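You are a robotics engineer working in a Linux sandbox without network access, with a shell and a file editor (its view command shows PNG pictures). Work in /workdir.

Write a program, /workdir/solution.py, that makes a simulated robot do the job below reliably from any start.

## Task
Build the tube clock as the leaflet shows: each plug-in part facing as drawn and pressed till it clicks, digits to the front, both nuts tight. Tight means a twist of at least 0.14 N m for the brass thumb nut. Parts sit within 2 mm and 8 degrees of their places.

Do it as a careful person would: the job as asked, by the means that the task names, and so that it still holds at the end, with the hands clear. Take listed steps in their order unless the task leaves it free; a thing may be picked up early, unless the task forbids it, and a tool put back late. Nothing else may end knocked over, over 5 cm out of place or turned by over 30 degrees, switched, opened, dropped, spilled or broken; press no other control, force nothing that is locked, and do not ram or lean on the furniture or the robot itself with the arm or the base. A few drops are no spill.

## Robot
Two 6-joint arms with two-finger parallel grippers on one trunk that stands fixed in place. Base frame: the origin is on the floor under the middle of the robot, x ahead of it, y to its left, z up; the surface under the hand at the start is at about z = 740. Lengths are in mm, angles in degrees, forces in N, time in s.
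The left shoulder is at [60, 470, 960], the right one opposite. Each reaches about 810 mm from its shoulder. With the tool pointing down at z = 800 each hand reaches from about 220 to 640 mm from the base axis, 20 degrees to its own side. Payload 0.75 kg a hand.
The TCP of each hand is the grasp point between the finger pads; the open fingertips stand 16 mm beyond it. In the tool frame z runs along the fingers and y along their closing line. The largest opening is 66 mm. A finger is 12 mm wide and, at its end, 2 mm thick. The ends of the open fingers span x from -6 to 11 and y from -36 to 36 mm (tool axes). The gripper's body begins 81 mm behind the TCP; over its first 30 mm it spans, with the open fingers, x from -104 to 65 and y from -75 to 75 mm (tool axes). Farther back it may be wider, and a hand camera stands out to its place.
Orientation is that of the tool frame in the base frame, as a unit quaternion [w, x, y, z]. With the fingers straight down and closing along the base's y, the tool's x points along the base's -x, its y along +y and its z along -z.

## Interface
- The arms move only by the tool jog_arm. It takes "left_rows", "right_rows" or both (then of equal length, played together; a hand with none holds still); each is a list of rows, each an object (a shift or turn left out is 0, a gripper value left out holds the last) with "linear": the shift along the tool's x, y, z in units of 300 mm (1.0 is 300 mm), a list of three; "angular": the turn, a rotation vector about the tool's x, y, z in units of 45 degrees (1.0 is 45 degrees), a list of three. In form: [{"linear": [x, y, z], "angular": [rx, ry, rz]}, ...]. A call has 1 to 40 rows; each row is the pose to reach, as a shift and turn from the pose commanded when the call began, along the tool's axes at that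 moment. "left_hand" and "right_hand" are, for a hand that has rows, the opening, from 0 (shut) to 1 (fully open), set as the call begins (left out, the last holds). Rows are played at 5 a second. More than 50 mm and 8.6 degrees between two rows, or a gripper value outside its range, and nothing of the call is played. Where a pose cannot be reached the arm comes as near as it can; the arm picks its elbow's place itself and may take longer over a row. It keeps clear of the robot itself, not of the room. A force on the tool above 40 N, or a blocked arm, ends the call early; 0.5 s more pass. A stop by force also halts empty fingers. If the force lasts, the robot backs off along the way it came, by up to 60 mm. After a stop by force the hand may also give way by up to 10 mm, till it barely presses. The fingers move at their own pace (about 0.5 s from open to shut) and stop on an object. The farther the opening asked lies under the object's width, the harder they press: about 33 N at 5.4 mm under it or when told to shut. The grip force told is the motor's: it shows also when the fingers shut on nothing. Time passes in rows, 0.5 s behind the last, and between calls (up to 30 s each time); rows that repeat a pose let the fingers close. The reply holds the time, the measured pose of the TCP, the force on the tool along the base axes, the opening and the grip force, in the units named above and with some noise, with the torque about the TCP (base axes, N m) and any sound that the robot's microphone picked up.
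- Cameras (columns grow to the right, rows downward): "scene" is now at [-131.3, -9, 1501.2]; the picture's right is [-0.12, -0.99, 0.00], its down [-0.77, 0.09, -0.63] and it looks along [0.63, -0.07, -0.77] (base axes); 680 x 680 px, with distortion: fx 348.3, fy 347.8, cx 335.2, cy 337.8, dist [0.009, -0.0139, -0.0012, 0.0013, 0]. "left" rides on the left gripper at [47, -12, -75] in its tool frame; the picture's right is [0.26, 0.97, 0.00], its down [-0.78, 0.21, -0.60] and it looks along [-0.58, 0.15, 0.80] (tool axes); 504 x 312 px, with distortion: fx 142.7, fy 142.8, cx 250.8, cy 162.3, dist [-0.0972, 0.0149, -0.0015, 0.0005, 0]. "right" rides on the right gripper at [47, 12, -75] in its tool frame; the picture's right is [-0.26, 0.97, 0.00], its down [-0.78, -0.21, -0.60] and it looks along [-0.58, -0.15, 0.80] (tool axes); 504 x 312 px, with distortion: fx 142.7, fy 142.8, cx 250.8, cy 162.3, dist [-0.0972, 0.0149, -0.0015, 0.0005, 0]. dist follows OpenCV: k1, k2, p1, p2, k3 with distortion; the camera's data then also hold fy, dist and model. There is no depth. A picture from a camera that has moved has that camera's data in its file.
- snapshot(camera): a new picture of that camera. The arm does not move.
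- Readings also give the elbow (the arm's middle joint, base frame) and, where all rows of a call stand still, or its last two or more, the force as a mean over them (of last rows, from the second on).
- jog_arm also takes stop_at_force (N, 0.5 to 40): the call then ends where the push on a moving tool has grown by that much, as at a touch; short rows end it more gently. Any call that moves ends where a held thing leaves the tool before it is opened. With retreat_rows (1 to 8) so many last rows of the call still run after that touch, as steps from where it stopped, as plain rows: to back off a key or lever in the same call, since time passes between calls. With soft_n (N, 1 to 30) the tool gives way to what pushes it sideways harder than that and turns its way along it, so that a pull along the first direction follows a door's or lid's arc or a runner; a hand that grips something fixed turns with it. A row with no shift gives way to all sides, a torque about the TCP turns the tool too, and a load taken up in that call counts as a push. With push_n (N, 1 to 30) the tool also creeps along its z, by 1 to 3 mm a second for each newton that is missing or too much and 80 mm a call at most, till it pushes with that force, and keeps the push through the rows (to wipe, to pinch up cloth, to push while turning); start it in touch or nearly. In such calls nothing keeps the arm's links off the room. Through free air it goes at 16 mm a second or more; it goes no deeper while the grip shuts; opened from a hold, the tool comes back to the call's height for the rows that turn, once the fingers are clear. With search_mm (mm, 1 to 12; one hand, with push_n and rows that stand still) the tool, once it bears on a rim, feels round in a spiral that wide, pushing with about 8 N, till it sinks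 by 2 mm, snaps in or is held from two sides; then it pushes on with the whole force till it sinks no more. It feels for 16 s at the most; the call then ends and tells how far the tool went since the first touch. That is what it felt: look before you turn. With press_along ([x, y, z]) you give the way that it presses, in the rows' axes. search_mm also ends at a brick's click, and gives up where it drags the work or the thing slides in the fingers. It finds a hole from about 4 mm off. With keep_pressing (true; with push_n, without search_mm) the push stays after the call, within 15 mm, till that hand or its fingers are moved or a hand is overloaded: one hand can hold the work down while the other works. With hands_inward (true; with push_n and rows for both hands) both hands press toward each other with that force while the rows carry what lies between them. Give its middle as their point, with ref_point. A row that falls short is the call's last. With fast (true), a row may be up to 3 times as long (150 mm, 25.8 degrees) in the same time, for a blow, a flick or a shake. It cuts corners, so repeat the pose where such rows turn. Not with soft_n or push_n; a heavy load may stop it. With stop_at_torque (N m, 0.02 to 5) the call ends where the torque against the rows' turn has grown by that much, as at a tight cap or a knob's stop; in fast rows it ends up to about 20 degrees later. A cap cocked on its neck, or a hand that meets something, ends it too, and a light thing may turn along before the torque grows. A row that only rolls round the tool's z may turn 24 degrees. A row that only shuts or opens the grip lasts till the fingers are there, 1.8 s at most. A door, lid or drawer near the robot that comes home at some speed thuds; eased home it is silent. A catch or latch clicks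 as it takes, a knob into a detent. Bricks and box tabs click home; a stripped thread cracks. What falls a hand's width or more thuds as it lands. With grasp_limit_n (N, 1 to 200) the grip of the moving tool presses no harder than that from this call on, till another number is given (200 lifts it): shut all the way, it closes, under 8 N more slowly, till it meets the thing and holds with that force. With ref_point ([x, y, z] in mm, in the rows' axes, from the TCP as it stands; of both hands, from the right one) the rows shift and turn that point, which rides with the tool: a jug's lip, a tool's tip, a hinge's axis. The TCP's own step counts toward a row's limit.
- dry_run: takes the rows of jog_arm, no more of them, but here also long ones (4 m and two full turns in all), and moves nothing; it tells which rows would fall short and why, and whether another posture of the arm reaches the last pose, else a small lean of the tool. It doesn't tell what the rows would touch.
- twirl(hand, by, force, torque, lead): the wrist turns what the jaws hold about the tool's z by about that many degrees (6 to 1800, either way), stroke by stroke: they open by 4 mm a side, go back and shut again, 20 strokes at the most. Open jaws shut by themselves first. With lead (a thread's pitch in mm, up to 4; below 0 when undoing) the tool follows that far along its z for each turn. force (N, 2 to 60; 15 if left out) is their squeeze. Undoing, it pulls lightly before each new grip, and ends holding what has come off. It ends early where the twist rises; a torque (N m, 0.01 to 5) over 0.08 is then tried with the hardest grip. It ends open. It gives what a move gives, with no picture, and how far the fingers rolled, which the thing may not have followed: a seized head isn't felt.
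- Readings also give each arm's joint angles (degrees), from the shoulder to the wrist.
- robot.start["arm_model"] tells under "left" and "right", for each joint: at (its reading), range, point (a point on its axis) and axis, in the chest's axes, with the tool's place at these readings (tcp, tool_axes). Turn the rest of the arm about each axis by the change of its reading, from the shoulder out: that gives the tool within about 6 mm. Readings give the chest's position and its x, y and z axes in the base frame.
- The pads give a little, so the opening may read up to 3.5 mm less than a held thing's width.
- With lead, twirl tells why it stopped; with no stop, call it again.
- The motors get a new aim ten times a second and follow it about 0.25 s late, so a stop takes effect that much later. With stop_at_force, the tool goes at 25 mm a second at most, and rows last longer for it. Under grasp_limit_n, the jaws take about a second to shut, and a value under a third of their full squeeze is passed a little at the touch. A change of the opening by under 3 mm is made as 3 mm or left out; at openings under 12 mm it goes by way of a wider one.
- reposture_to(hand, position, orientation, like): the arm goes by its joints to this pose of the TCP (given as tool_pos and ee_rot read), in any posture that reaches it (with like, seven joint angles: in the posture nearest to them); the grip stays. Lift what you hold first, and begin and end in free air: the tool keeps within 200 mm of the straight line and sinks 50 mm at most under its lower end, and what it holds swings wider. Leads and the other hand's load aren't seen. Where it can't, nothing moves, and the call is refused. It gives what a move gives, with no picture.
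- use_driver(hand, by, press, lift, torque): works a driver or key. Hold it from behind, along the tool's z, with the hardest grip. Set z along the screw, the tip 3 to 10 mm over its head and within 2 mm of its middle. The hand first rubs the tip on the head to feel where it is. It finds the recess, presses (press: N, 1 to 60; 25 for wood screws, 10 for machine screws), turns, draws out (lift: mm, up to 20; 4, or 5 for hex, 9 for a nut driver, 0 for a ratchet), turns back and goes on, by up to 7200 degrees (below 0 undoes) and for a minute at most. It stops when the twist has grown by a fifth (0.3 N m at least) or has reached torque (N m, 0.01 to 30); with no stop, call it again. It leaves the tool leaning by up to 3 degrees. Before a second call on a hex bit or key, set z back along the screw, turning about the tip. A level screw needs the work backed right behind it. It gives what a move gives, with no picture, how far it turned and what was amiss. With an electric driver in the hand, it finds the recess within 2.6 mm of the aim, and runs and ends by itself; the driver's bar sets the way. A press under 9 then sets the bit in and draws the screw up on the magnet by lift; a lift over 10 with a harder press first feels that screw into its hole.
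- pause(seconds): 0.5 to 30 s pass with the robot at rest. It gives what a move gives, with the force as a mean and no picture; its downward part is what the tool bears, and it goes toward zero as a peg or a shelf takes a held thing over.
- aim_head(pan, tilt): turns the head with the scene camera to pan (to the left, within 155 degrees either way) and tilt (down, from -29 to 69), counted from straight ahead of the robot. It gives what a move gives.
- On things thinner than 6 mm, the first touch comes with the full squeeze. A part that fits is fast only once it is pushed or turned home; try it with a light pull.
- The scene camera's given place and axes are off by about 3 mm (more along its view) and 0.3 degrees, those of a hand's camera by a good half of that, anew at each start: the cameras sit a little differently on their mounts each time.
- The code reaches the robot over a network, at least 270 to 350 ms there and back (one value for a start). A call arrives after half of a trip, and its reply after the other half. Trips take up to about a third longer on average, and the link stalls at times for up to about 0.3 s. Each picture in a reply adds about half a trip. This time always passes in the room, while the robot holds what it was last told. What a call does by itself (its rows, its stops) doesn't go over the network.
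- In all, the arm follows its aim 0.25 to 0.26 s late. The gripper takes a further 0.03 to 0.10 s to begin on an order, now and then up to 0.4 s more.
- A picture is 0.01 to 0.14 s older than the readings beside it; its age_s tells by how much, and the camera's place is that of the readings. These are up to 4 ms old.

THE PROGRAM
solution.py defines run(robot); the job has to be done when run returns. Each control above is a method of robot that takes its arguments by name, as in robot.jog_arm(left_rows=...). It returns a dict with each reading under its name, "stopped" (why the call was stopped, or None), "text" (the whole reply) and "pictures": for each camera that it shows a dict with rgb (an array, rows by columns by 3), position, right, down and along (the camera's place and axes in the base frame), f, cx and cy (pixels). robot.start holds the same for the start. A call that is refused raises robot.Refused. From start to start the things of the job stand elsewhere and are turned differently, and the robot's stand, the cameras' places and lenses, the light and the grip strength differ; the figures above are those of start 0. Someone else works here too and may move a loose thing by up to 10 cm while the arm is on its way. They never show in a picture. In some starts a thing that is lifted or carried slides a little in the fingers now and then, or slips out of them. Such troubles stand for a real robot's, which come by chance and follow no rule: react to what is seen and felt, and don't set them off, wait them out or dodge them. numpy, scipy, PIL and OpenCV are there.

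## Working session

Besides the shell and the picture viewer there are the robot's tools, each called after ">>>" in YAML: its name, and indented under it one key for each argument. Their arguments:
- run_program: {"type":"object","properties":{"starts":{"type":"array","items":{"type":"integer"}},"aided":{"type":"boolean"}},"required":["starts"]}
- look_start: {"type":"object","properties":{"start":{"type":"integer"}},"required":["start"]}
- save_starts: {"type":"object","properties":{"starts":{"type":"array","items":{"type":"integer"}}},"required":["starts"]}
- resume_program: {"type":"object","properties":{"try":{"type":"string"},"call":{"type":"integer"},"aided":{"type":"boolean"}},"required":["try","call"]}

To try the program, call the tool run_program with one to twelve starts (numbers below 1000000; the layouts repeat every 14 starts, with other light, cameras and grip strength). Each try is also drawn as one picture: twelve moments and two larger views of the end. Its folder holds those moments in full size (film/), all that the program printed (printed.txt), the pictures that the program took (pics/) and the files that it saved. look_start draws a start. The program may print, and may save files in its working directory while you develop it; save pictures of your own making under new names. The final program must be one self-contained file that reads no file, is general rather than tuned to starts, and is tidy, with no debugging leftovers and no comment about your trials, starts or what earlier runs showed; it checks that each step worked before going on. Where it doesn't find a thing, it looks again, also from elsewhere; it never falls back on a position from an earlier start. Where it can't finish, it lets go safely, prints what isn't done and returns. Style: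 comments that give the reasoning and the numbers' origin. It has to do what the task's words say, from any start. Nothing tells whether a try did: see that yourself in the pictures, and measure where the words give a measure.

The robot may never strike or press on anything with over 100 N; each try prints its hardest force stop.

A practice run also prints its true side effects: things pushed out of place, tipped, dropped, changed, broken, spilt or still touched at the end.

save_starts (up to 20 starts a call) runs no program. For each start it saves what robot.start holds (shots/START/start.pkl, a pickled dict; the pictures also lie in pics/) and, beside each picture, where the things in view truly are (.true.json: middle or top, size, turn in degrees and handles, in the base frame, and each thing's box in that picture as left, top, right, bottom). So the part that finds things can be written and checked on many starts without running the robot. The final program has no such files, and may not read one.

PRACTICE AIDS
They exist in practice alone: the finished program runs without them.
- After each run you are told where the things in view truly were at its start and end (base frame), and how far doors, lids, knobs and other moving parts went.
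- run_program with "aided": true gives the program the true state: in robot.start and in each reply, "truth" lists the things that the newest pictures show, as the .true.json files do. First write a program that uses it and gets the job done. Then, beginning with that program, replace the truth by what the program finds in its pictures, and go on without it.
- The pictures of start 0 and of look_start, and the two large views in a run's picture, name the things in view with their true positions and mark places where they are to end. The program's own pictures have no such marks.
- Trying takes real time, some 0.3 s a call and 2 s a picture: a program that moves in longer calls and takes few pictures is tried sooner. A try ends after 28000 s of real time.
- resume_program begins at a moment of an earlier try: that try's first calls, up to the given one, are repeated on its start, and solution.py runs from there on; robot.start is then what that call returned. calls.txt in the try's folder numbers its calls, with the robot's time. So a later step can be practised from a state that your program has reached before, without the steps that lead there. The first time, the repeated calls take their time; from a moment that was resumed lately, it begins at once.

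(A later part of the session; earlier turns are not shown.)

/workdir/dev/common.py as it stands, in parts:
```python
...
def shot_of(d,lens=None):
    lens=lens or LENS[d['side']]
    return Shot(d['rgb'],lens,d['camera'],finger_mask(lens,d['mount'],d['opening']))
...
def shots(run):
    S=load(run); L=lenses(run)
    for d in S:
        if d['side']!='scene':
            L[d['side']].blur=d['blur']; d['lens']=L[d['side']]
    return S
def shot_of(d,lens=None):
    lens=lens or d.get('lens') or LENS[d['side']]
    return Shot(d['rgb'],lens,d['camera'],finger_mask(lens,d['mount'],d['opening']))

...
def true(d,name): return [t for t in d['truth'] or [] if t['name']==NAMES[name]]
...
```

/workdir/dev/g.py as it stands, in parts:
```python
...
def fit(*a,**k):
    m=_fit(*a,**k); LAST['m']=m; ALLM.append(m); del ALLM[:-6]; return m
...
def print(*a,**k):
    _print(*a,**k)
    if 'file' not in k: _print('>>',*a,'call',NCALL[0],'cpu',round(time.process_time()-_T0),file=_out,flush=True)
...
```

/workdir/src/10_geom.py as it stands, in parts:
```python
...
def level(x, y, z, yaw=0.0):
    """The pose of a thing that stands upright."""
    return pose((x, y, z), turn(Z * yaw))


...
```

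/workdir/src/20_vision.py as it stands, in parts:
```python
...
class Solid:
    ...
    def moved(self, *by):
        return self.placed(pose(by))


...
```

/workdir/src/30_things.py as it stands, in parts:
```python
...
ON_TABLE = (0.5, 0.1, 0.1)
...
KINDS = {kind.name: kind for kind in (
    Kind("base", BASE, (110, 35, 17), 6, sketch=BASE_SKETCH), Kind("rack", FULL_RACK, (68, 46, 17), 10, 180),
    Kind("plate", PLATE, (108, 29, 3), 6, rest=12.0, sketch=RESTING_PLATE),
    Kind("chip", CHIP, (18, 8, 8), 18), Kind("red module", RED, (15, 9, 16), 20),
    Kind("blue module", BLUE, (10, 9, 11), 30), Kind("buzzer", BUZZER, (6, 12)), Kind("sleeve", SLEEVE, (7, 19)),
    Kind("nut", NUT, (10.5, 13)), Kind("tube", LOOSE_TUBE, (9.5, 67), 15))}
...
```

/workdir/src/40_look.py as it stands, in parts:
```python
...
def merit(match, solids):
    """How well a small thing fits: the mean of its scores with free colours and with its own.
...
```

View /workdir/v/a.png

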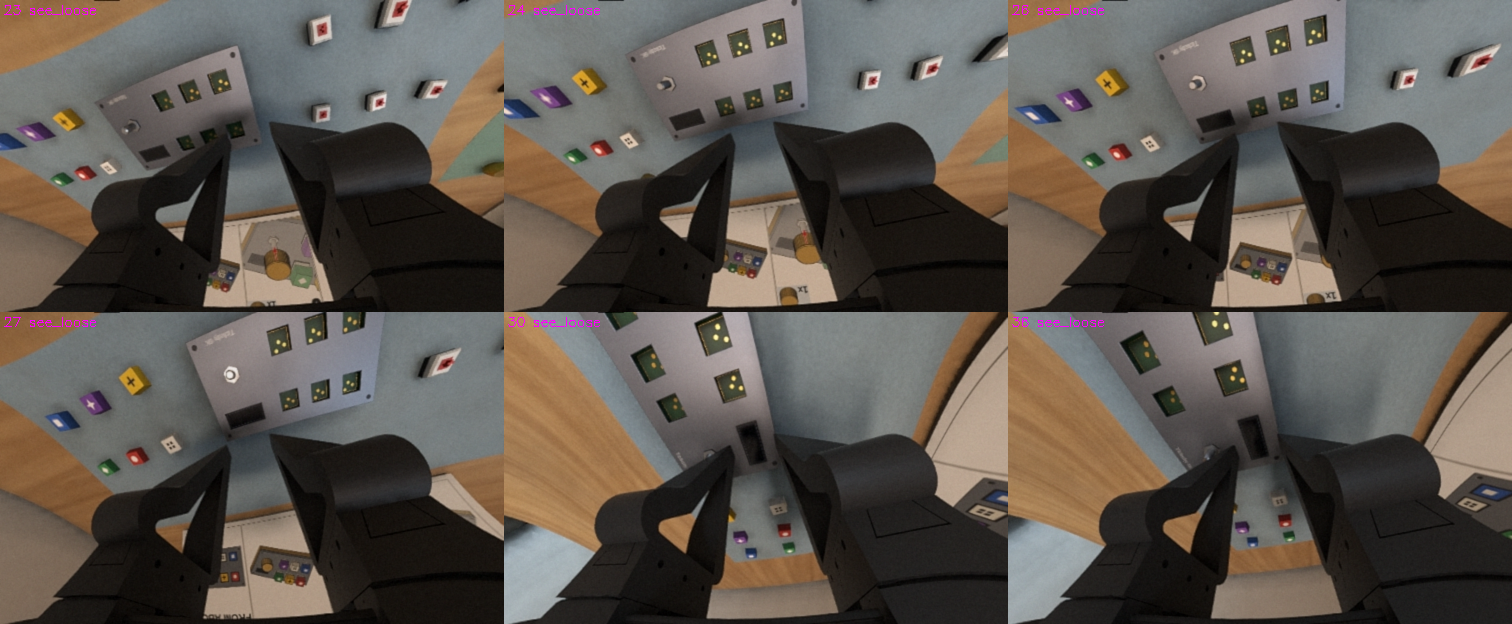

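View /workdir/v/b.png

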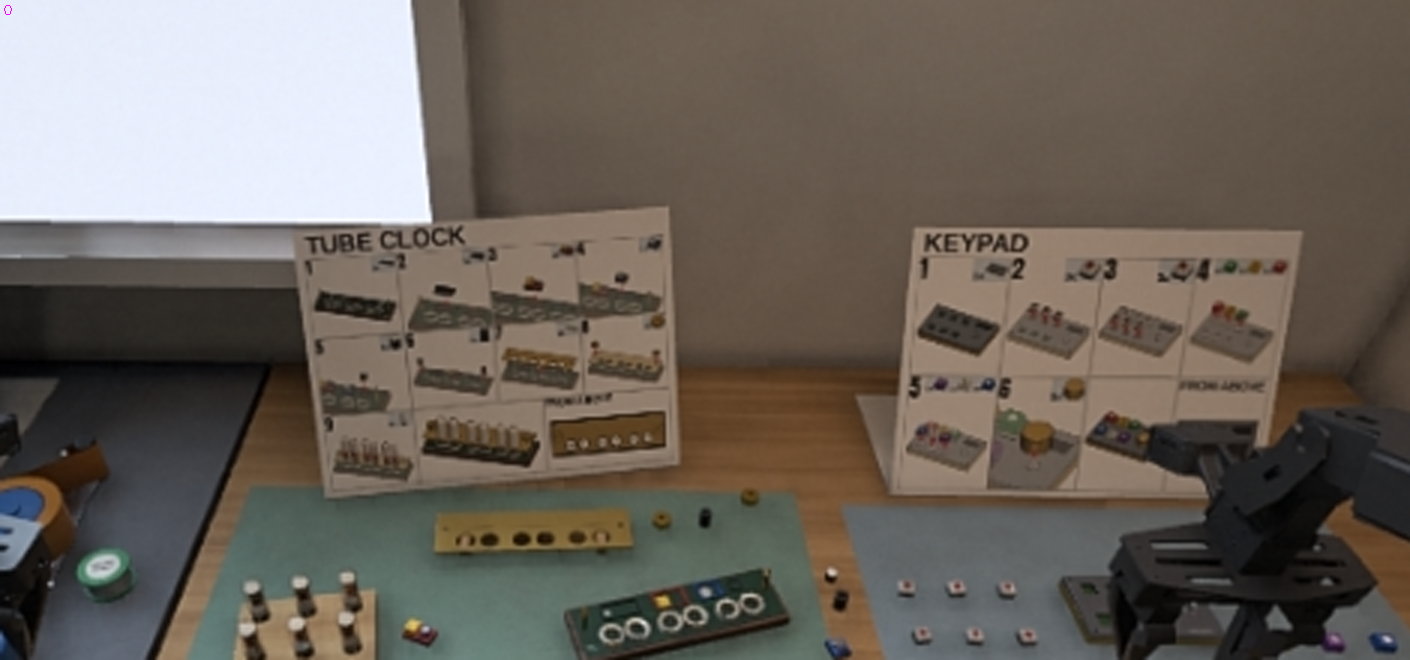

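View /workdir/v/b.png

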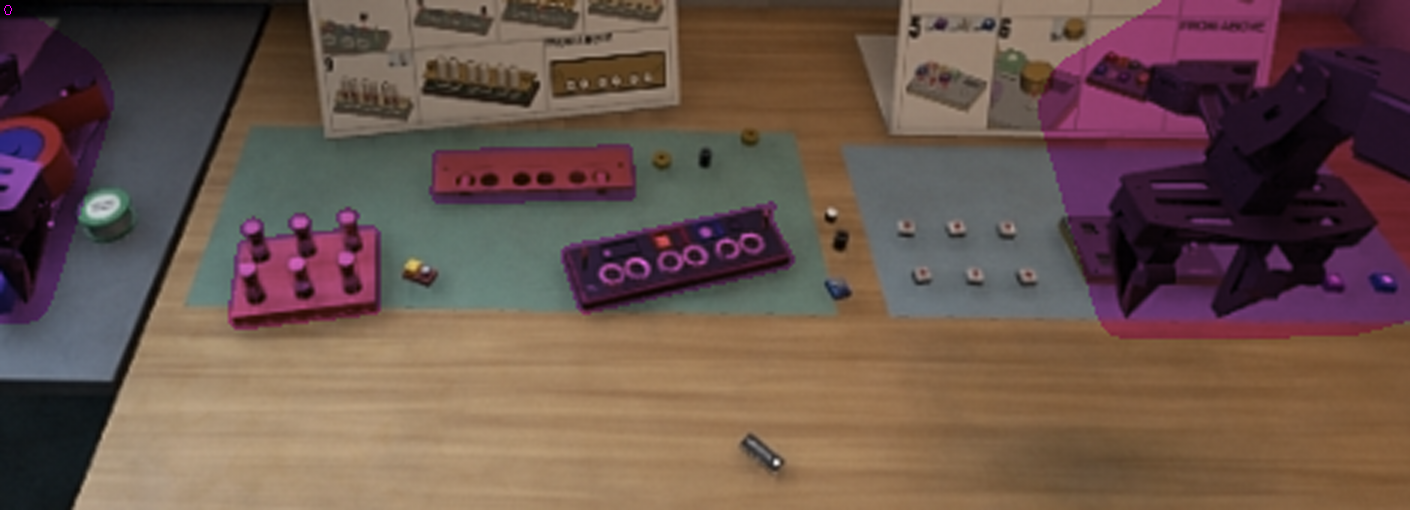

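```bash
cd /workdir/dev && export OMP_NUM_THREADS=1; cat > m2.py <<'E'
from common import *
import multiprocessing as mp
def one(run):
    out=[]
    try: S=shots(run)
    except Exception as e: return out
    import re
    for l in open(glob.glob(f'/workdir/runs/{run}*')[0]+'/out.txt'):
        m=re.match(r'\s+loose #(\d+) (chip|red module|blue module) ([\d.]+) moved.* err \[(\S+) (\S+) (\S+)\] (\S+)',l)
        if not m or int(m[1])>=len(S): continue
        d=S[int(m[1])]; name=m[2]; k=KINDS[name]; T=true(d,name)
        if not T or d['side']=='scene': continue
        t=T[0]; fr=level(t['centre'][0]+float(m[4]),t['centre'][1]+float(m[5]),740+float(m[6]),t['yaw']+float(m[7]))
        if abs(t['foot_top_z'][0]-740)>3: continue
        sh=shot_of(d); r=[]
        for y in (0,180):
            mm=fit(sh,k.solids,fr@level(0,0,0,y),(4,4,*ON_TABLE,10),(2,1,0)); r.append(merit(mm,k.solids))
            if y==0: shown=mm.shown
        out.append((name,abs(float(m[4]))+abs(float(m[5]))>30,round(r[0],2),round(r[0]-r[1],2),round(shown,2),run,int(m[1]),float(m[7])))
    return out
if __name__=='__main__':
    runs=[os.path.basename(f) for f in sorted(glob.glob('/workdir/runs/05[057]_*')+glob.glob('/workdir/runs/06[3-6]_*'))]
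    with mp.Pool(2) as p: R=sum(p.map(one,runs,1),[])
    for n in ('chip','red module','blue module'):
        V=[r for r in R if r[0]==n and not r[1]]
        print(n,len(V),'merit',np.percentile([v[2] for v in V],[0,5,50]),'margin',np.percentile([v[3] for v in V],[0,5,25,50]))
        print(' low',[v[2:] for v in sorted(V,key=lambda v:v[3])[:6]])
        print(' false',[r[2:7] for r in R if r[0]==n and r[1]])
E
timeout 550 python m2.py
```

```text
chip 77 merit [-0.81  0.53  0.81] margin [-0.06  0.22  0.37  0.43]
 low [(0.28, -0.06, 1.0, '066_start57', 28, 0.6), (-0.81, -0.0, 1.0, '066_start57', 29, 0.6), (-0.06, 0.12, 1.0, '066_start52', 24, 0.1), (0.65, 0.19, 1.0, '066_start49', 24, 0.0), (0.79, 0.23, 1.0, '055_start35', 24, -0.1), (0.7, 0.25, 0.98, '055_start39', 23, -0.5)]
 false [(0.93, 0.93, 0.32, '066_start53', 23), (0.55, 0.28, 0.93, '066_start53', 24), (0.51, 0.28, 1.0, '066_start53', 25), (0.77, 0.03, 0.62, '066_start53', 26), (0.8, 0.01, 1.0, '066_start53', 27), (0.57, 0.23, 1.0, '066_start53', 29), (0.65, 0.16, 1.0, '066_start53', 30), (0.57, 0.29, 1.0, '066_start53', 35), (0.79, 0.26, 1.0, '066_start53', 36)]
red module 84 merit [-0.33  0.14  0.89] margin [-0.44  0.22  0.69  0.81]
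 low [(0.2, -0.44, 0.96, '066_start57', 34, 0.4), (0.22, -0.03, 1.0, '066_start52', 30, 0.4), (-0.33, 0.07, 1.0, '066_start57', 36, 0.2), (-0.24, 0.14, 1.0, '066_start57', 37, -0.0), (0.13, 0.2, 1.0, '066_start52', 29, 0.8), (0.26, 0.33, 0.98, '066_start57', 39, 0.4)]
 false []
blue module 98 merit [-0.13  0.21  0.88] margin [-0.45  0.    0.17  0.28]
 low [(-0.13, -0.45, 1.0, '066_start57', 47, -0.5), (0.22, -0.13, 1.0, '066_start52', 36, -0.4), (0.3, -0.12, 0.99, '066_start57', 49, -0.9), (-0.05, -0.08, 1.0, '066_start57', 45, -1.4), (0.0, 0.0, 1.0, '066_start52', 35, 0.1), (0.0, 0.0, 1.0, '066_start57', 50, -0.3)]
 false []
```

```bash
cd /workdir && awk '/== buzzer/{f=1} f' runs/066_start55/out.txt | cut -c1-170 | awk '/buzzer: in place/{exit} {print}' | head -70; grep -A3 "== align" runs/066_start55/out.txt | grep facing; grep -B14 -A12 "come down on" runs/066_start59/out.txt | cut -c1-190
```

```text
== buzzer call 295
  plan buzzer [491.7 108.4] 0.0 left lean 15 roll 0 w 12 to [319.4 -91.5] leeway 21.12 11.07
   loose #50 buzzer 0.97 moved [2.4 -0.8 -0.0] err [4.1 -0.4 -0.0]
   loose #51 buzzer 0.97 moved [-0.0 0.0 -0.0] err [4.1 -0.4 -0.0]
   table left -0.07 err [4.2 -0.4 -0.1]
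   gripped #52 0.92 moved [0.1 -0.2 -0.0 -0.0] tip 4.82 err [4.3 -0.1 -0.6]
  took buzzer open 10.4 grip 33.2 call 315
   held #53 0.69 moved [-0.9 -0.3 -4.7 0.0 -0.6 -0.0] err [3.1 3.5 5.0]
   held #54 same err [3.2 4.1 4.9]
  land [0.0 0.0] 2 calls depth -4.12 at [1.9 -0.3]
  land [0.0 0.0] 5 calls depth -1.81 at [1.2 -0.9]
   press 4.0 F [-1.0 3.4 6.2] moved [-0.2 0.2 -0.0] z 22.8
  land [0.0 0.0] 2 calls depth -1.74 at [1.7 -1.6]
   press 4.0 F [-2.4 4.6 5.2] moved [-0.2 0.2 0.0] z 22.7
   held #55 0.78 moved [-0.4 0.2 -1.5 -0.1 -1.7 -0.0] err [4.0 2.0 3.7]
  land [0.6 0.0] 5 calls depth -3.6 at [1.7 -0.7]
   press 4.0 F [-1.5 6.6 3.5] moved [-0.1 0.1 -0.0] z 24.6
  land [-0.6 0.0] 4 calls depth -1.53 at [0.4 -0.9]
   press 4.0 F [-2.5 5.7 5.0] moved [0.0 0.6 0.1] z 22.7
   held #56 same err [4.1 2.3 4.0] tilt 2
  land [0.0 0.6] 2 calls depth -1.31 at [0.7 -0.4]
   press 4.0 F [-3.2 5.5 5.3] moved [-0.2 0.2 0.0] z 22.3
  land [0.0 -0.6] 6 calls depth -1.2 at [1.1 -0.0]
   press 4.0 F [2.0 -5.6 6.0] moved [-0.1 0.1 -0.1] z 22.1
   held #57 0.69 moved [0.8 0.3 -0.4 -0.1 -0.0 0.0] err [4.5 2.9 4.1] tilt 2
   base #57 0.85 0.91 moved [0.9 -2.3 -0.4 0.3] err [4.6 0.6 0.1] -0.5
  land [0.0 0.0] 6 calls depth -4.0 at [1.8 -1.9]
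   press 4.0 F [-0.8 -0.7 3.4] moved [0.1 0.0 -0.0] z 25.0
  land [1.1 0.0] 1 calls depth -4.01 at [1.1 -0.8]
   press 4.0 F [-2.1 4.1 4.2] moved [-0.4 1.3 -0.0] z 25.0
   held #58 0.77 moved [-0.2 0.2 -1.9 -0.0 -1.8 -0.0] err [4.4 3.5 6.1] tilt 1
  land [-1.1 0.0] 3 calls depth -5.44 at [2.8 -2.0]
   press 4.0 F [2.7 -3.7 8.8] moved [-0.2 0.2 -0.0] z 26.4
  land [0.6 0.6] 1 calls depth -5.49 at [1.3 -0.8]
   press 4.0 F [-3.2 6.9 3.4] moved [-0.2 -0.0 0.1] z 26.6
   held #59 0.8 moved [0.3 0.1 -0.4 -0.1 -1.3 -0.0] err [4.3 4.3 6.5] tilt 3
  land [-0.6 -0.6] 15 calls depth -6.23 at [1.8 -0.9]
   press 4.0 F [-0.8 4.0 7.6] moved [-0.0 -0.0 -0.0] z 27.2
  land [0.6 -0.6] 14 calls depth -5.82 at [2.6 -1.3]
   press 4.0 F [-3.3 6.6 14.8] moved [-0.0 -0.1 0.0] z 26.8
   held #60 same err [4.0 3.3 6.6] tilt 4
  land [-0.6 0.6] 15 calls depth -5.95 at [1.6 -2.4]
   press 4.0 F [-1.0 2.7 17.0] moved [-0.1 0.1 -0.0] z 26.9
  land [0.0 1.1] 15 calls depth -5.8 at [1.0 -1.8]
   press 4.0 F [1.5 -4.7 24.2] moved [0.1 -0.0 0.0] z 26.8
   held #61 0.73 moved [-0.0 0.0 0.8 -0.1 0.1 0.0] err [4.7 3.7 5.2] tilt 3
  land [0.0 -1.1] 15 calls depth -4.86 at [1.8 -0.0]
   press 4.0 F [0.1 -3.6 24.6] moved [0.1 0.0 -0.0] z 25.8
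  land [0.0 0.0] 2 calls depth -3.08 at [1.1 -0.9]
   press 4.0 F [1.7 -4.6 25.4] moved [-0.0 -0.1 -0.4] z 23.7
>> Trouble: the buzzer does not go into its place. call 459 cpu 108
== recover call 459 last shot #61 last scores 0.86 0.88 0.73 0.88
 line 2877, in build  line 2749, in mount  line 2687, in plug_in  line 2652, in set_module  line 2410, in pecks
survey #62 base err [4.6 -0.1 0.0] 0.1 slee [4.4 1.0 0.0]|nut [3.3 -1.0 0.0]|nut [6.5 -1.9 -0.0]|slee [4.3 0.2 0.0]|buzz [3.0 3.4 0.0]|plat [3.8 -0.2 0.0] -0.2 rack 
== buzzer call 472
  plan buzzer [492.0 148.4] 0.08 left lean 5 roll -0 w 12 to [356.4 -24.7] leeway 19.62 13.32
   loose #63 buzzer 0.98 moved [1.5 -3.3 0.0] err [4.5 0.1 0.0]
   loose #64 buzzer 0.96 moved [-0.1 -0.2 -0.0] err [4.4 -0.1 0.0]
   table left -0.32 err [4.6 -0.2 -0.3]
   gripped #65 0.92 moved [0.0 -0.0 0.0 -0.0] tip 4.92 err [4.5 -0.3 -0.3]
  took buzzer open 10.4 grip 32.3 call 485
   held #66 same err [4.6 0.6 -0.2]
   held #67 same err [4.5 -0.1 -0.7]
  land [0.0 0.0] 1 calls depth 0.2 at [-0.2 1.1]
  land [0.0 0.0] 6 calls depth 2.15 at [-0.3 0.4]
   press 4.0 F [-2.2 3.4 3.8] moved [-0.2 0.0 0.0] z 18.9
   press 10.0 F [-0.9 1.2 12.3] moved [0.1 0.0 -0.3] z 18.6
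   press 8.0 F [-0.5 -0.8 11.6] moved [0.2 -0.0 -0.3] None
   HEARD snap 516
   press 15.0 F [0.6 1.7 18.0] moved [0.3 -0.5 -1.1] None
  facing #177 1 views -0.06 true err [5.2 -0.2 -0.9] -0.7
  facing #178 1 views 0.63 true err [4.3 0.2 -0.4] 0.2
  facing #179 1 views -0.46 true err [4.9 -0.6 -0.2] 0.4
  facing #180 1 views 1.22 true err [4.5 -0.7 -0.3] 1.0
  facing #181 1 views 2.21 true err [5.1 -0.2 -0.3] -1.7
  facing #184 3 views -3.44 true err [4.0 0.4 -0.2] 5.4
   held #120 same err [1.7 2.7 -0.8] 0.2 tilt 1
   held #121 same err [2.1 2.3 -0.7] -0.5 tilt 1
  land [0.0 0.0] 4 calls depth 2.53 at [0.1 0.2]
  lower 6.5 depth 7.84 F [1.5 -2.1 -0.5]
  lower 18.5 depth 19.57 F [2.3 -1.8 0.5]
   press 8.0 F [2.0 -2.4 12.3] moved [-0.0 -0.0 -0.4] z 19.5
   HEARD snap 745
   press 16.0 F [3.0 -5.3 18.3] moved [0.1 0.1 -1.1] z 18.4
>> tube: in place call 749 cpu 292
== tube call 749
  face #125 3 views 0.91 err [0.8 3.9 -0.4] -0.0
  plan tube [522.8 55.9] -119.04 left lean 20 roll 0 w 19.0 to [342.9 106.2] leeway 5.42 28.45
   loose #126 tube 0.88 moved [0.6 -0.1 -0.0] err [1.4 3.8 -0.4] -0.0
   loose #127 tube 0.86 moved [0.3 -0.0 -0.0] err [1.7 3.8 -0.4] -0.0
>> Trouble: a finger has come down on something. call 767 cpu 296
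== recover call 767 last shot #127 last scores 0.86
 line 2746, in mount  line 2625, in fetch  line 2304, in take  line 2356, in close_on  line 2348, in descend
survey #128 base err [1.3 2.2 0.0] 0.3  rack 
== tube call 771
  face #131 3 views 0.92 err [0.6 3.5 -0.7] -1.1
  plan tube [523.6 101.5] -80.08 left lean 5 roll 0 w 19.0 to [343.0 105.5] leeway 11.74 39.32
   loose #132 tube 0.89 moved [0.5 0.5 0.0] err [1.1 4.0 -0.7] -1.1
   loose #133 tube 0.85 moved [-0.3 0.1 0.0] err [0.9 4.1 -0.7] -1.1
   gripped #134 0.68 moved [0.3 -0.3 -0.0 -0.0] tip 45.67 err [1.7 3.3 -0.7] -1.1
  took tube open 17.1 grip 30.0 call 807
   held #135 same err [1.3 3.2 -0.3] -1.3
   held #136 same err [1.2 2.7 -0.2] -0.5 tilt 1
```

```bash
cd /workdir; ls; wc -l src/*.py; cat dev/build.sh; cat dev/ed.py
```

```text
dev
pics
runs
shots
solution.py
src
src_old_039
src_old_047
src_old_050
src_old_055
src_old_057
src_old_060
src_old_063
src_old_066
start0
v
   116 src/10_geom.py
   385 src/20_vision.py
   140 src/30_things.py
   252 src/40_look.py
    67 src/45_fingers.py
   280 src/50_arm.py
    85 src/55_room.py
    61 src/60_calib.py
   282 src/70_bench.py
   161 src/75_plan.py
   426 src/80_looking.py
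   289 src/82_handling.py
   345 src/85_steps.py
    29 src/90_run.py
  2918 total
#!/bin/bash
cd /workdir; cat src/[0-9]*.py "$@" > solution.py
def sub(f,a,b,n=1):
    f='/workdir/src/'+f.removesuffix('.py')+'.py' if '/' not in f else f
    s=open(f).read(); assert s.count(a)>=1,(f,a); assert n!=1 or s.count(a)==1,(f,a,s.count(a)); open(f,'w').write(s.replace(a,b))
def cut(f,a,b,new):
    f='/workdir/src/'+f.removesuffix('.py')+'.py' if '/' not in f else f
    s=open(f).read(); assert s.count(a)==1,(f,a,s.count(a)); i=s.index(a); j=len(s) if b is None else s.index(b,i); open(f,'w').write(s[:i]+new+s[j:])
```

```bash
cd /workdir; cat src/70_bench.py
```

```text
# ----------------------------------------------------------------------------
# What is known of the bench.
# ----------------------------------------------------------------------------

# The part of the table that the arms reach, as its middle and its half sizes.
BENCH, BENCH_SPAN = np.array([515.0, -50.0, TABLE]), np.array([275.0, 470.0])
# Small parts lie on the wooden table, which ends some 400 mm to the left; the dark gap there would pass for one.
SMALL_BENCH, SMALL_SPAN = np.array([515.0, -135.0, TABLE]), np.array([275.0, 435.0])
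# With the fingers leaning by 45 degrees a hand reaches the table this far from its shoulder.
FARTHEST = 740.0
# The deck that the arms stand on, as a box: the cameras show its front edge at x = 174, 98 mm above the table.
DECK = level(-126, 0, TABLE), (300, 620, 98)


class Thing:
    """A part; frame is the pose of its foot, on the base once it is mounted and else in the room."""

    def __init__(self, kind, frame, racked=False):
        # A tube may be racked, and any part perched: loose at its seat on the base.
        self.kind, self.frame, self.racked, self.perched = kind, frame, racked, False
        # Whether a hand's camera has made sure of it or has missed it, and how often a hand has failed to take it.
        self.seen, self.doubted, self.fumbles = False, False, 0
        # A nut is snug once it is down and done once it is tight; a tube is done once it is seen to face the front.
        self.snug, self.done, self.tries = False, False, 0

    @property
    def on_table(self):
        return self.frame[2, 3] < TABLE + 6 and not self.racked

    def cloud(self):
        """Points on its outside, in its own frame."""
        size = self.kind.size
        return box_points((-size[0], -size[-2], 0), (size[0], size[-2], size[-1]), 15)


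class Bench:
    """The poses of the base, the rack and the plate's rest, the loose and the mounted parts, and the head camera."""

    def __init__(self, link):
        self.link, self.lens = link, Lens(link.robot.start["pictures"]["scene"])
        # amiss is how far the head camera's given place is off, by the hands' account.
        self.lens.blur, self.amiss = 0.6, np.zeros(3)
        self.base = self.rack = self.rest = None
        self.loose, self.mounted = [], []
        # All specks in the last survey, and what stood out beside the parts before any was touched.
        self.clutter, self.fixtures = np.zeros((0, 3)), None
        # Where a part was sought in vain, and where each kind of part was last lost.
        self.failures, self.lost = [], {}
        # Whether a hand has missed the base or the rack since the head last looked.
        self.stale = False

    def wanted(self, name):
        """The places on the base that still lack this kind of part."""
        return [level(*place) for place in dict(STEPS)[name]
                if not any(thing.kind.name == name and apart(thing.frame, pose(place)) < 5 for thing in self.mounted)]

    def of_kind(self, name):
        return [thing for thing in self.loose if thing.kind.part == name]

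    def racked(self):
        return [thing for thing in self.loose if thing.racked]

    def clock(self):
        """The model of the base with what is on it."""
        return BASE + [solid.moved(*thing.frame[:3, 3]) for thing in self.mounted for solid in thing.kind.solids]

    def stock(self):
        """The model of the rack with the tubes that are left in it."""
        places = [(inv(self.rack) @ tube.frame)[:3, 3] for tube in self.racked()]
        return RACK + [solid.moved(*place) for place in places for solid in TUBE_SKETCH]

    def boxes(self, but=None):
        """All that the hands must keep clear of."""
        boxes = [DECK] + [(thing.frame, thing.kind.size) for thing in self.loose if thing is not but]
        if self.base is not None and (but is None or but.kind.name != "base"):
            boxes.append((self.base, KINDS["base"].size))
            boxes += [(self.base @ level(x, RING_Y, 0), (12, RING_TOP)) for x in RINGS]
            boxes += [(self.base @ level(side * STUD_X, STUD_Y, 0), (2.5, STUD)) for side in (1, -1)]
            boxes += [(self.base @ thing.frame, thing.kind.size) for thing in self.mounted if thing is not but]
        if self.rest is not None and (but is None or but.kind.name != "plate"):
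            boxes.append((self.rest, (85, 30, 12)))
        return boxes + ([] if self.rack is None else [(self.rack, KINDS["rack"].size)])

    def picture(self):
        """A picture by the head camera, without the hands."""
        picture = self.link.call("snapshot", camera="scene")["pictures"]["scene"]
        shot = Shot(picture["rgb"], self.lens, shifted(camera_pose(picture), self.amiss))
        hands = np.zeros(shot.hidden.shape, np.uint8)
        for arm in self.link.arms:
            cv2.fillPoly(hands, [cv2.convexHull(shot.pixels(carry(arm.tool, hand_points(WIDEST))).astype(np.int32))], 1)
        return shot.without(grow(hands, 6))

    def mend(self, by):
        """Corrects all that the head camera has told by a shift that the hands have found."""
        self.amiss, self.clutter = self.amiss + by, self.clutter + by
        for thing in self.loose:
            thing.frame = shifted(thing.frame, by)
        if self.fixtures is not None:
            self.fixtures.camera = shifted(self.fixtures.camera, by)
        self.rack, self.rest = (None if frame is None else shifted(frame, by) for frame in (self.rack, self.rest))

    def find_large(self, shot, kind, solids, sketch=None):
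        """The pose at which a large thing fits a picture best, if it fits well.

        The search's score and the fit's are multiplied; 0.3 asks for about 0.55 of each.
        """
        best = 0.3, None
        for score, frame in search_large(shot, kind, sketch or kind.sketch, BENCH, BENCH_SPAN):
            match = fit(shot, solids, frame, (20, 20, *ON_TABLE, 10), (2, 1, 0), judged=0)
            if score * match.score > best[0] and match.shown > 0.5:
                best = score * match.score, upright(match.frame, frame[2, 3])
        return best[1]

    def find_again(self, shot, kind, solids, frame):
        """Looks where a large thing stood before it looks everywhere."""
        if frame is not None:
            match = fit(shot, solids, upright(frame, TABLE), (10, 10, *ON_TABLE, 5), (2, 1, 0), judged=0)
            if match.score > 0.55:
                return upright(match.frame, TABLE)
        return self.find_large(shot, kind, solids, None if solids is kind.solids else solids)

    def move_base(self, base):
        """What lies loose on the base goes with it."""
        for thing in self.loose:
            if thing.perched:
                thing.frame = base @ inv(self.base) @ thing.frame
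        self.base = base

    def move_rack(self, rack):
        """The rack looks the same half a turn round; its tubes go with it the shorter way."""
        if rack[:2, 0] @ self.rack[:2, 0] < 0:
            rack = rack @ level(0, 0, 0, 180)
        for tube in self.racked():
            tube.frame = rack @ inv(self.rack) @ tube.frame
        self.rack = rack

    def find_base(self, shot):
        base = self.find_again(shot, KINDS["base"], self.clock() if self.mounted else BASE, self.base)
        if base is not None:
            self.move_base(base)
        return base is not None

    def find_rack(self, shot):
        if self.rack is None:
            rack = self.rack = self.find_large(shot, KINDS["rack"], FULL_RACK)
            if rack is not None:
                self.loose += [Thing(KINDS["tube"], rack @ level(x, y, RACK_FLOOR), True) for x, y in HOLES]
        else:
            rack = self.find_again(shot, KINDS["rack"], self.stock(), self.rack)
            if rack is not None:
                self.move_rack(rack)
        return rack is not None

    def find_plate(self, shot):
        plate = self.find_large(shot, KINDS["plate"], RESTING_PLATE)
        if plate is not None:
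            self.loose.append(Thing(KINDS["plate"], plate))
            if self.rest is None:
                self.rest = upright(plate, TABLE)

    def find_small(self, shot, middle, span):
        """Hands the specks out to the kinds of part still missing, the best fits first.

        Most parts score over 0.7, but a neighbour or a dark mat can bring that down to what other kits' parts get.
        So the plain finds are taken out of the picture before the doubtful ones are sought.
        """
        for least in (0.7, -np.inf):
            shot, offers = self.bare(shot), []
            places, new_places = ([place for place in specks(shot, middle, span, fixtures)
                                   if min(norm((place - arm.shoulder)[:2]) for arm in self.link.arms) < FARTHEST][:45]
                                  for fixtures in (None, self.fixtures))
            for name in filter(self.missing, LIES):
                found = [] if name == "tube" else search_small(shot, KINDS[name], places)
                found = [(score, frame) for score, frame in found if score > 0.4]
                if name in self.lost:
                    # A fallen part may look like anything from afar; the nearer and plainer specks are the likelier.
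                    found += [(0.65 - norm(place - self.lost[name]) / 1500 - 0.01 * rank, pose(place))
                              for rank, place in enumerate(new_places)]
                things = [(score, Thing(KINDS[name], frame)) for score, frame in found]
                offers += [(score - 0.2 * self.misses(thing), thing) for score, thing in things]
            for score, thing in sorted(offers, key=first_of, reverse=True):
                if (score > least and self.missing(thing.kind.name) and self.misses(thing) < 3
                        and room_around(carry(thing.frame, [5 * Z]), self.boxes()) > 4):
                    self.loose.append(thing)

    def misses(self, thing):
        """How often this kind of part was sought in vain about where this one is."""
        return sum(name == thing.kind.part and apart(frame, thing.frame) < 14 for name, frame in self.failures)

    def put_by(self, thing):
        """Notes that a part was not found at its place.  It may be there all the same, and lie askew."""
        thing.doubted = True
        self.failures.append((thing.kind.part, thing.frame))
        # A single miss of what only the head has seen is likelier to be a mix-up than a fall.
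        if thing.seen or self.misses(thing) > 1:
            self.lost.setdefault(thing.kind.part, thing.frame[:3, 3])
        # The survey takes these on trust, so they are struck off here.
        if (thing.perched or thing.racked) and self.misses(thing) >= 2:
            self.loose.remove(thing)
            self.miss(thing.kind.part, thing.frame)

    def miss(self, name, frame):
        """Notes where a part has gone missing.  The head can overlook a stray tube, so a hand looks there first."""
        self.lost[name] = frame[:3, 3]
        if name == "tube":
            self.loose.append(Thing(KINDS[name], upright(frame, TABLE)))
            self.loose[-1].seen = True

    def book(self, thing, seat, height):
        """Notes a part as mounted."""
        thing.frame = pose((*seat[:2, 3], height))
        self.mounted.append(thing)

    def perch(self, thing, seat):
        """Notes that a part lies loose at its seat, a little above home."""
        thing.frame, thing.perched, thing.racked = self.base @ shifted(seat, Z), True, False
        self.loose.append(thing)

    def lose(self, thing, frame):
        """Notes that a part has left a hand at that pose.  Over its seat, it has likely dropped into that.

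        A nut is never taken off its stud again: its thread may have caught, and then it would lift the whole clock.
        """
        if thing.kind.name == "base" or thing in self.mounted:
            return
        for seat in self.wanted(thing.kind.part):
            if apart(self.base @ seat, frame) < 4:
                return self.book(thing, seat, NUT_LOOSE) if thing.kind.name == "nut" else self.perch(thing, seat)
        self.miss(thing.kind.part, frame)

    def floor(self, middle, span):
        """Points 2 mm apart on the table or the rack's top, within span of middle."""
        steps = np.arange(-span, span + 1, 2.0)
        points = np.array([(middle[0] + x, middle[1] + y, TABLE) for x in steps for y in steps])
        if self.rack is not None:
            points[:, 2] += RACK_TOP * (np.abs(carry(inv(self.rack), points))[:, :2] < KINDS["rack"].size[:2]).all(1)
        return points

    def fumble(self, thing):
        """Notes that a part was not got hold of.  It may have toppled, and at every third time it is doubted."""
        thing.fumbles += 1
        self.lost.setdefault(thing.kind.part, thing.frame[:3, 3])
        if thing.doubted or thing.fumbles % 3 == 0:
            self.put_by(thing)

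    def missing(self, name):
        """Whether fewer such parts are known than the clock still needs."""
        return len(self.of_kind(name)) < len(self.wanted(name))

    def bare(self, shot):
        """A picture without the things that have been found."""
        shot = shot.without(shot.cover(self.clock(), self.base, 1))
        if self.rack is not None:
            shot = shot.without(shot.cover(self.stock(), self.rack, 1))
        for thing in self.loose:
            if thing.kind.name == "plate":
                shot = shot.without(shot.cover([Solid((0, 0, 108, 29), -12, 3, "gold")], thing.frame, 1))
            elif not thing.racked:
                shot = shot.without(shot.cover(thing.kind.solids, thing.frame, 2))
        return shot

    @staticmethod
    def stays(thing, shot):
        """Whether a part is still taken to be where it was.  If so it keeps its name, whatever else has turned up."""
        if thing.racked or thing.perched or (thing.seen and not thing.doubted):
            return True
        return not (thing.doubted or thing.kind.large) and spot(shot, thing.kind.solids, thing.frame, 1)[0] > 0.55

    def survey(self, shot):
        """Takes stock anew in a picture of the whole bench, whose base has been found."""
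        self.stale, self.loose = False, [thing for thing in self.loose if self.stays(thing, shot)]
        self.find_rack(shot.without(shot.cover(self.clock(), self.base, 1)))
        if self.missing("plate"):
            self.find_plate(self.bare(shot))
        self.find_small(shot, SMALL_BENCH, SMALL_SPAN)
        self.clutter = specks(self.bare(shot), BENCH, BENCH_SPAN)[:45]
        if self.fixtures is None and not (self.lost or self.mounted) and not any(map(self.missing, LIES)):
            # What the parked hands hide counts as fixtures too.
            strength = np.maximum(standing_out(self.bare(shot), BENCH), np.float32(255) * shot.hidden)
            self.fixtures = Shot(cv2.dilate(strength, np.ones((3, 3))), shot.lens, shot.camera)
```

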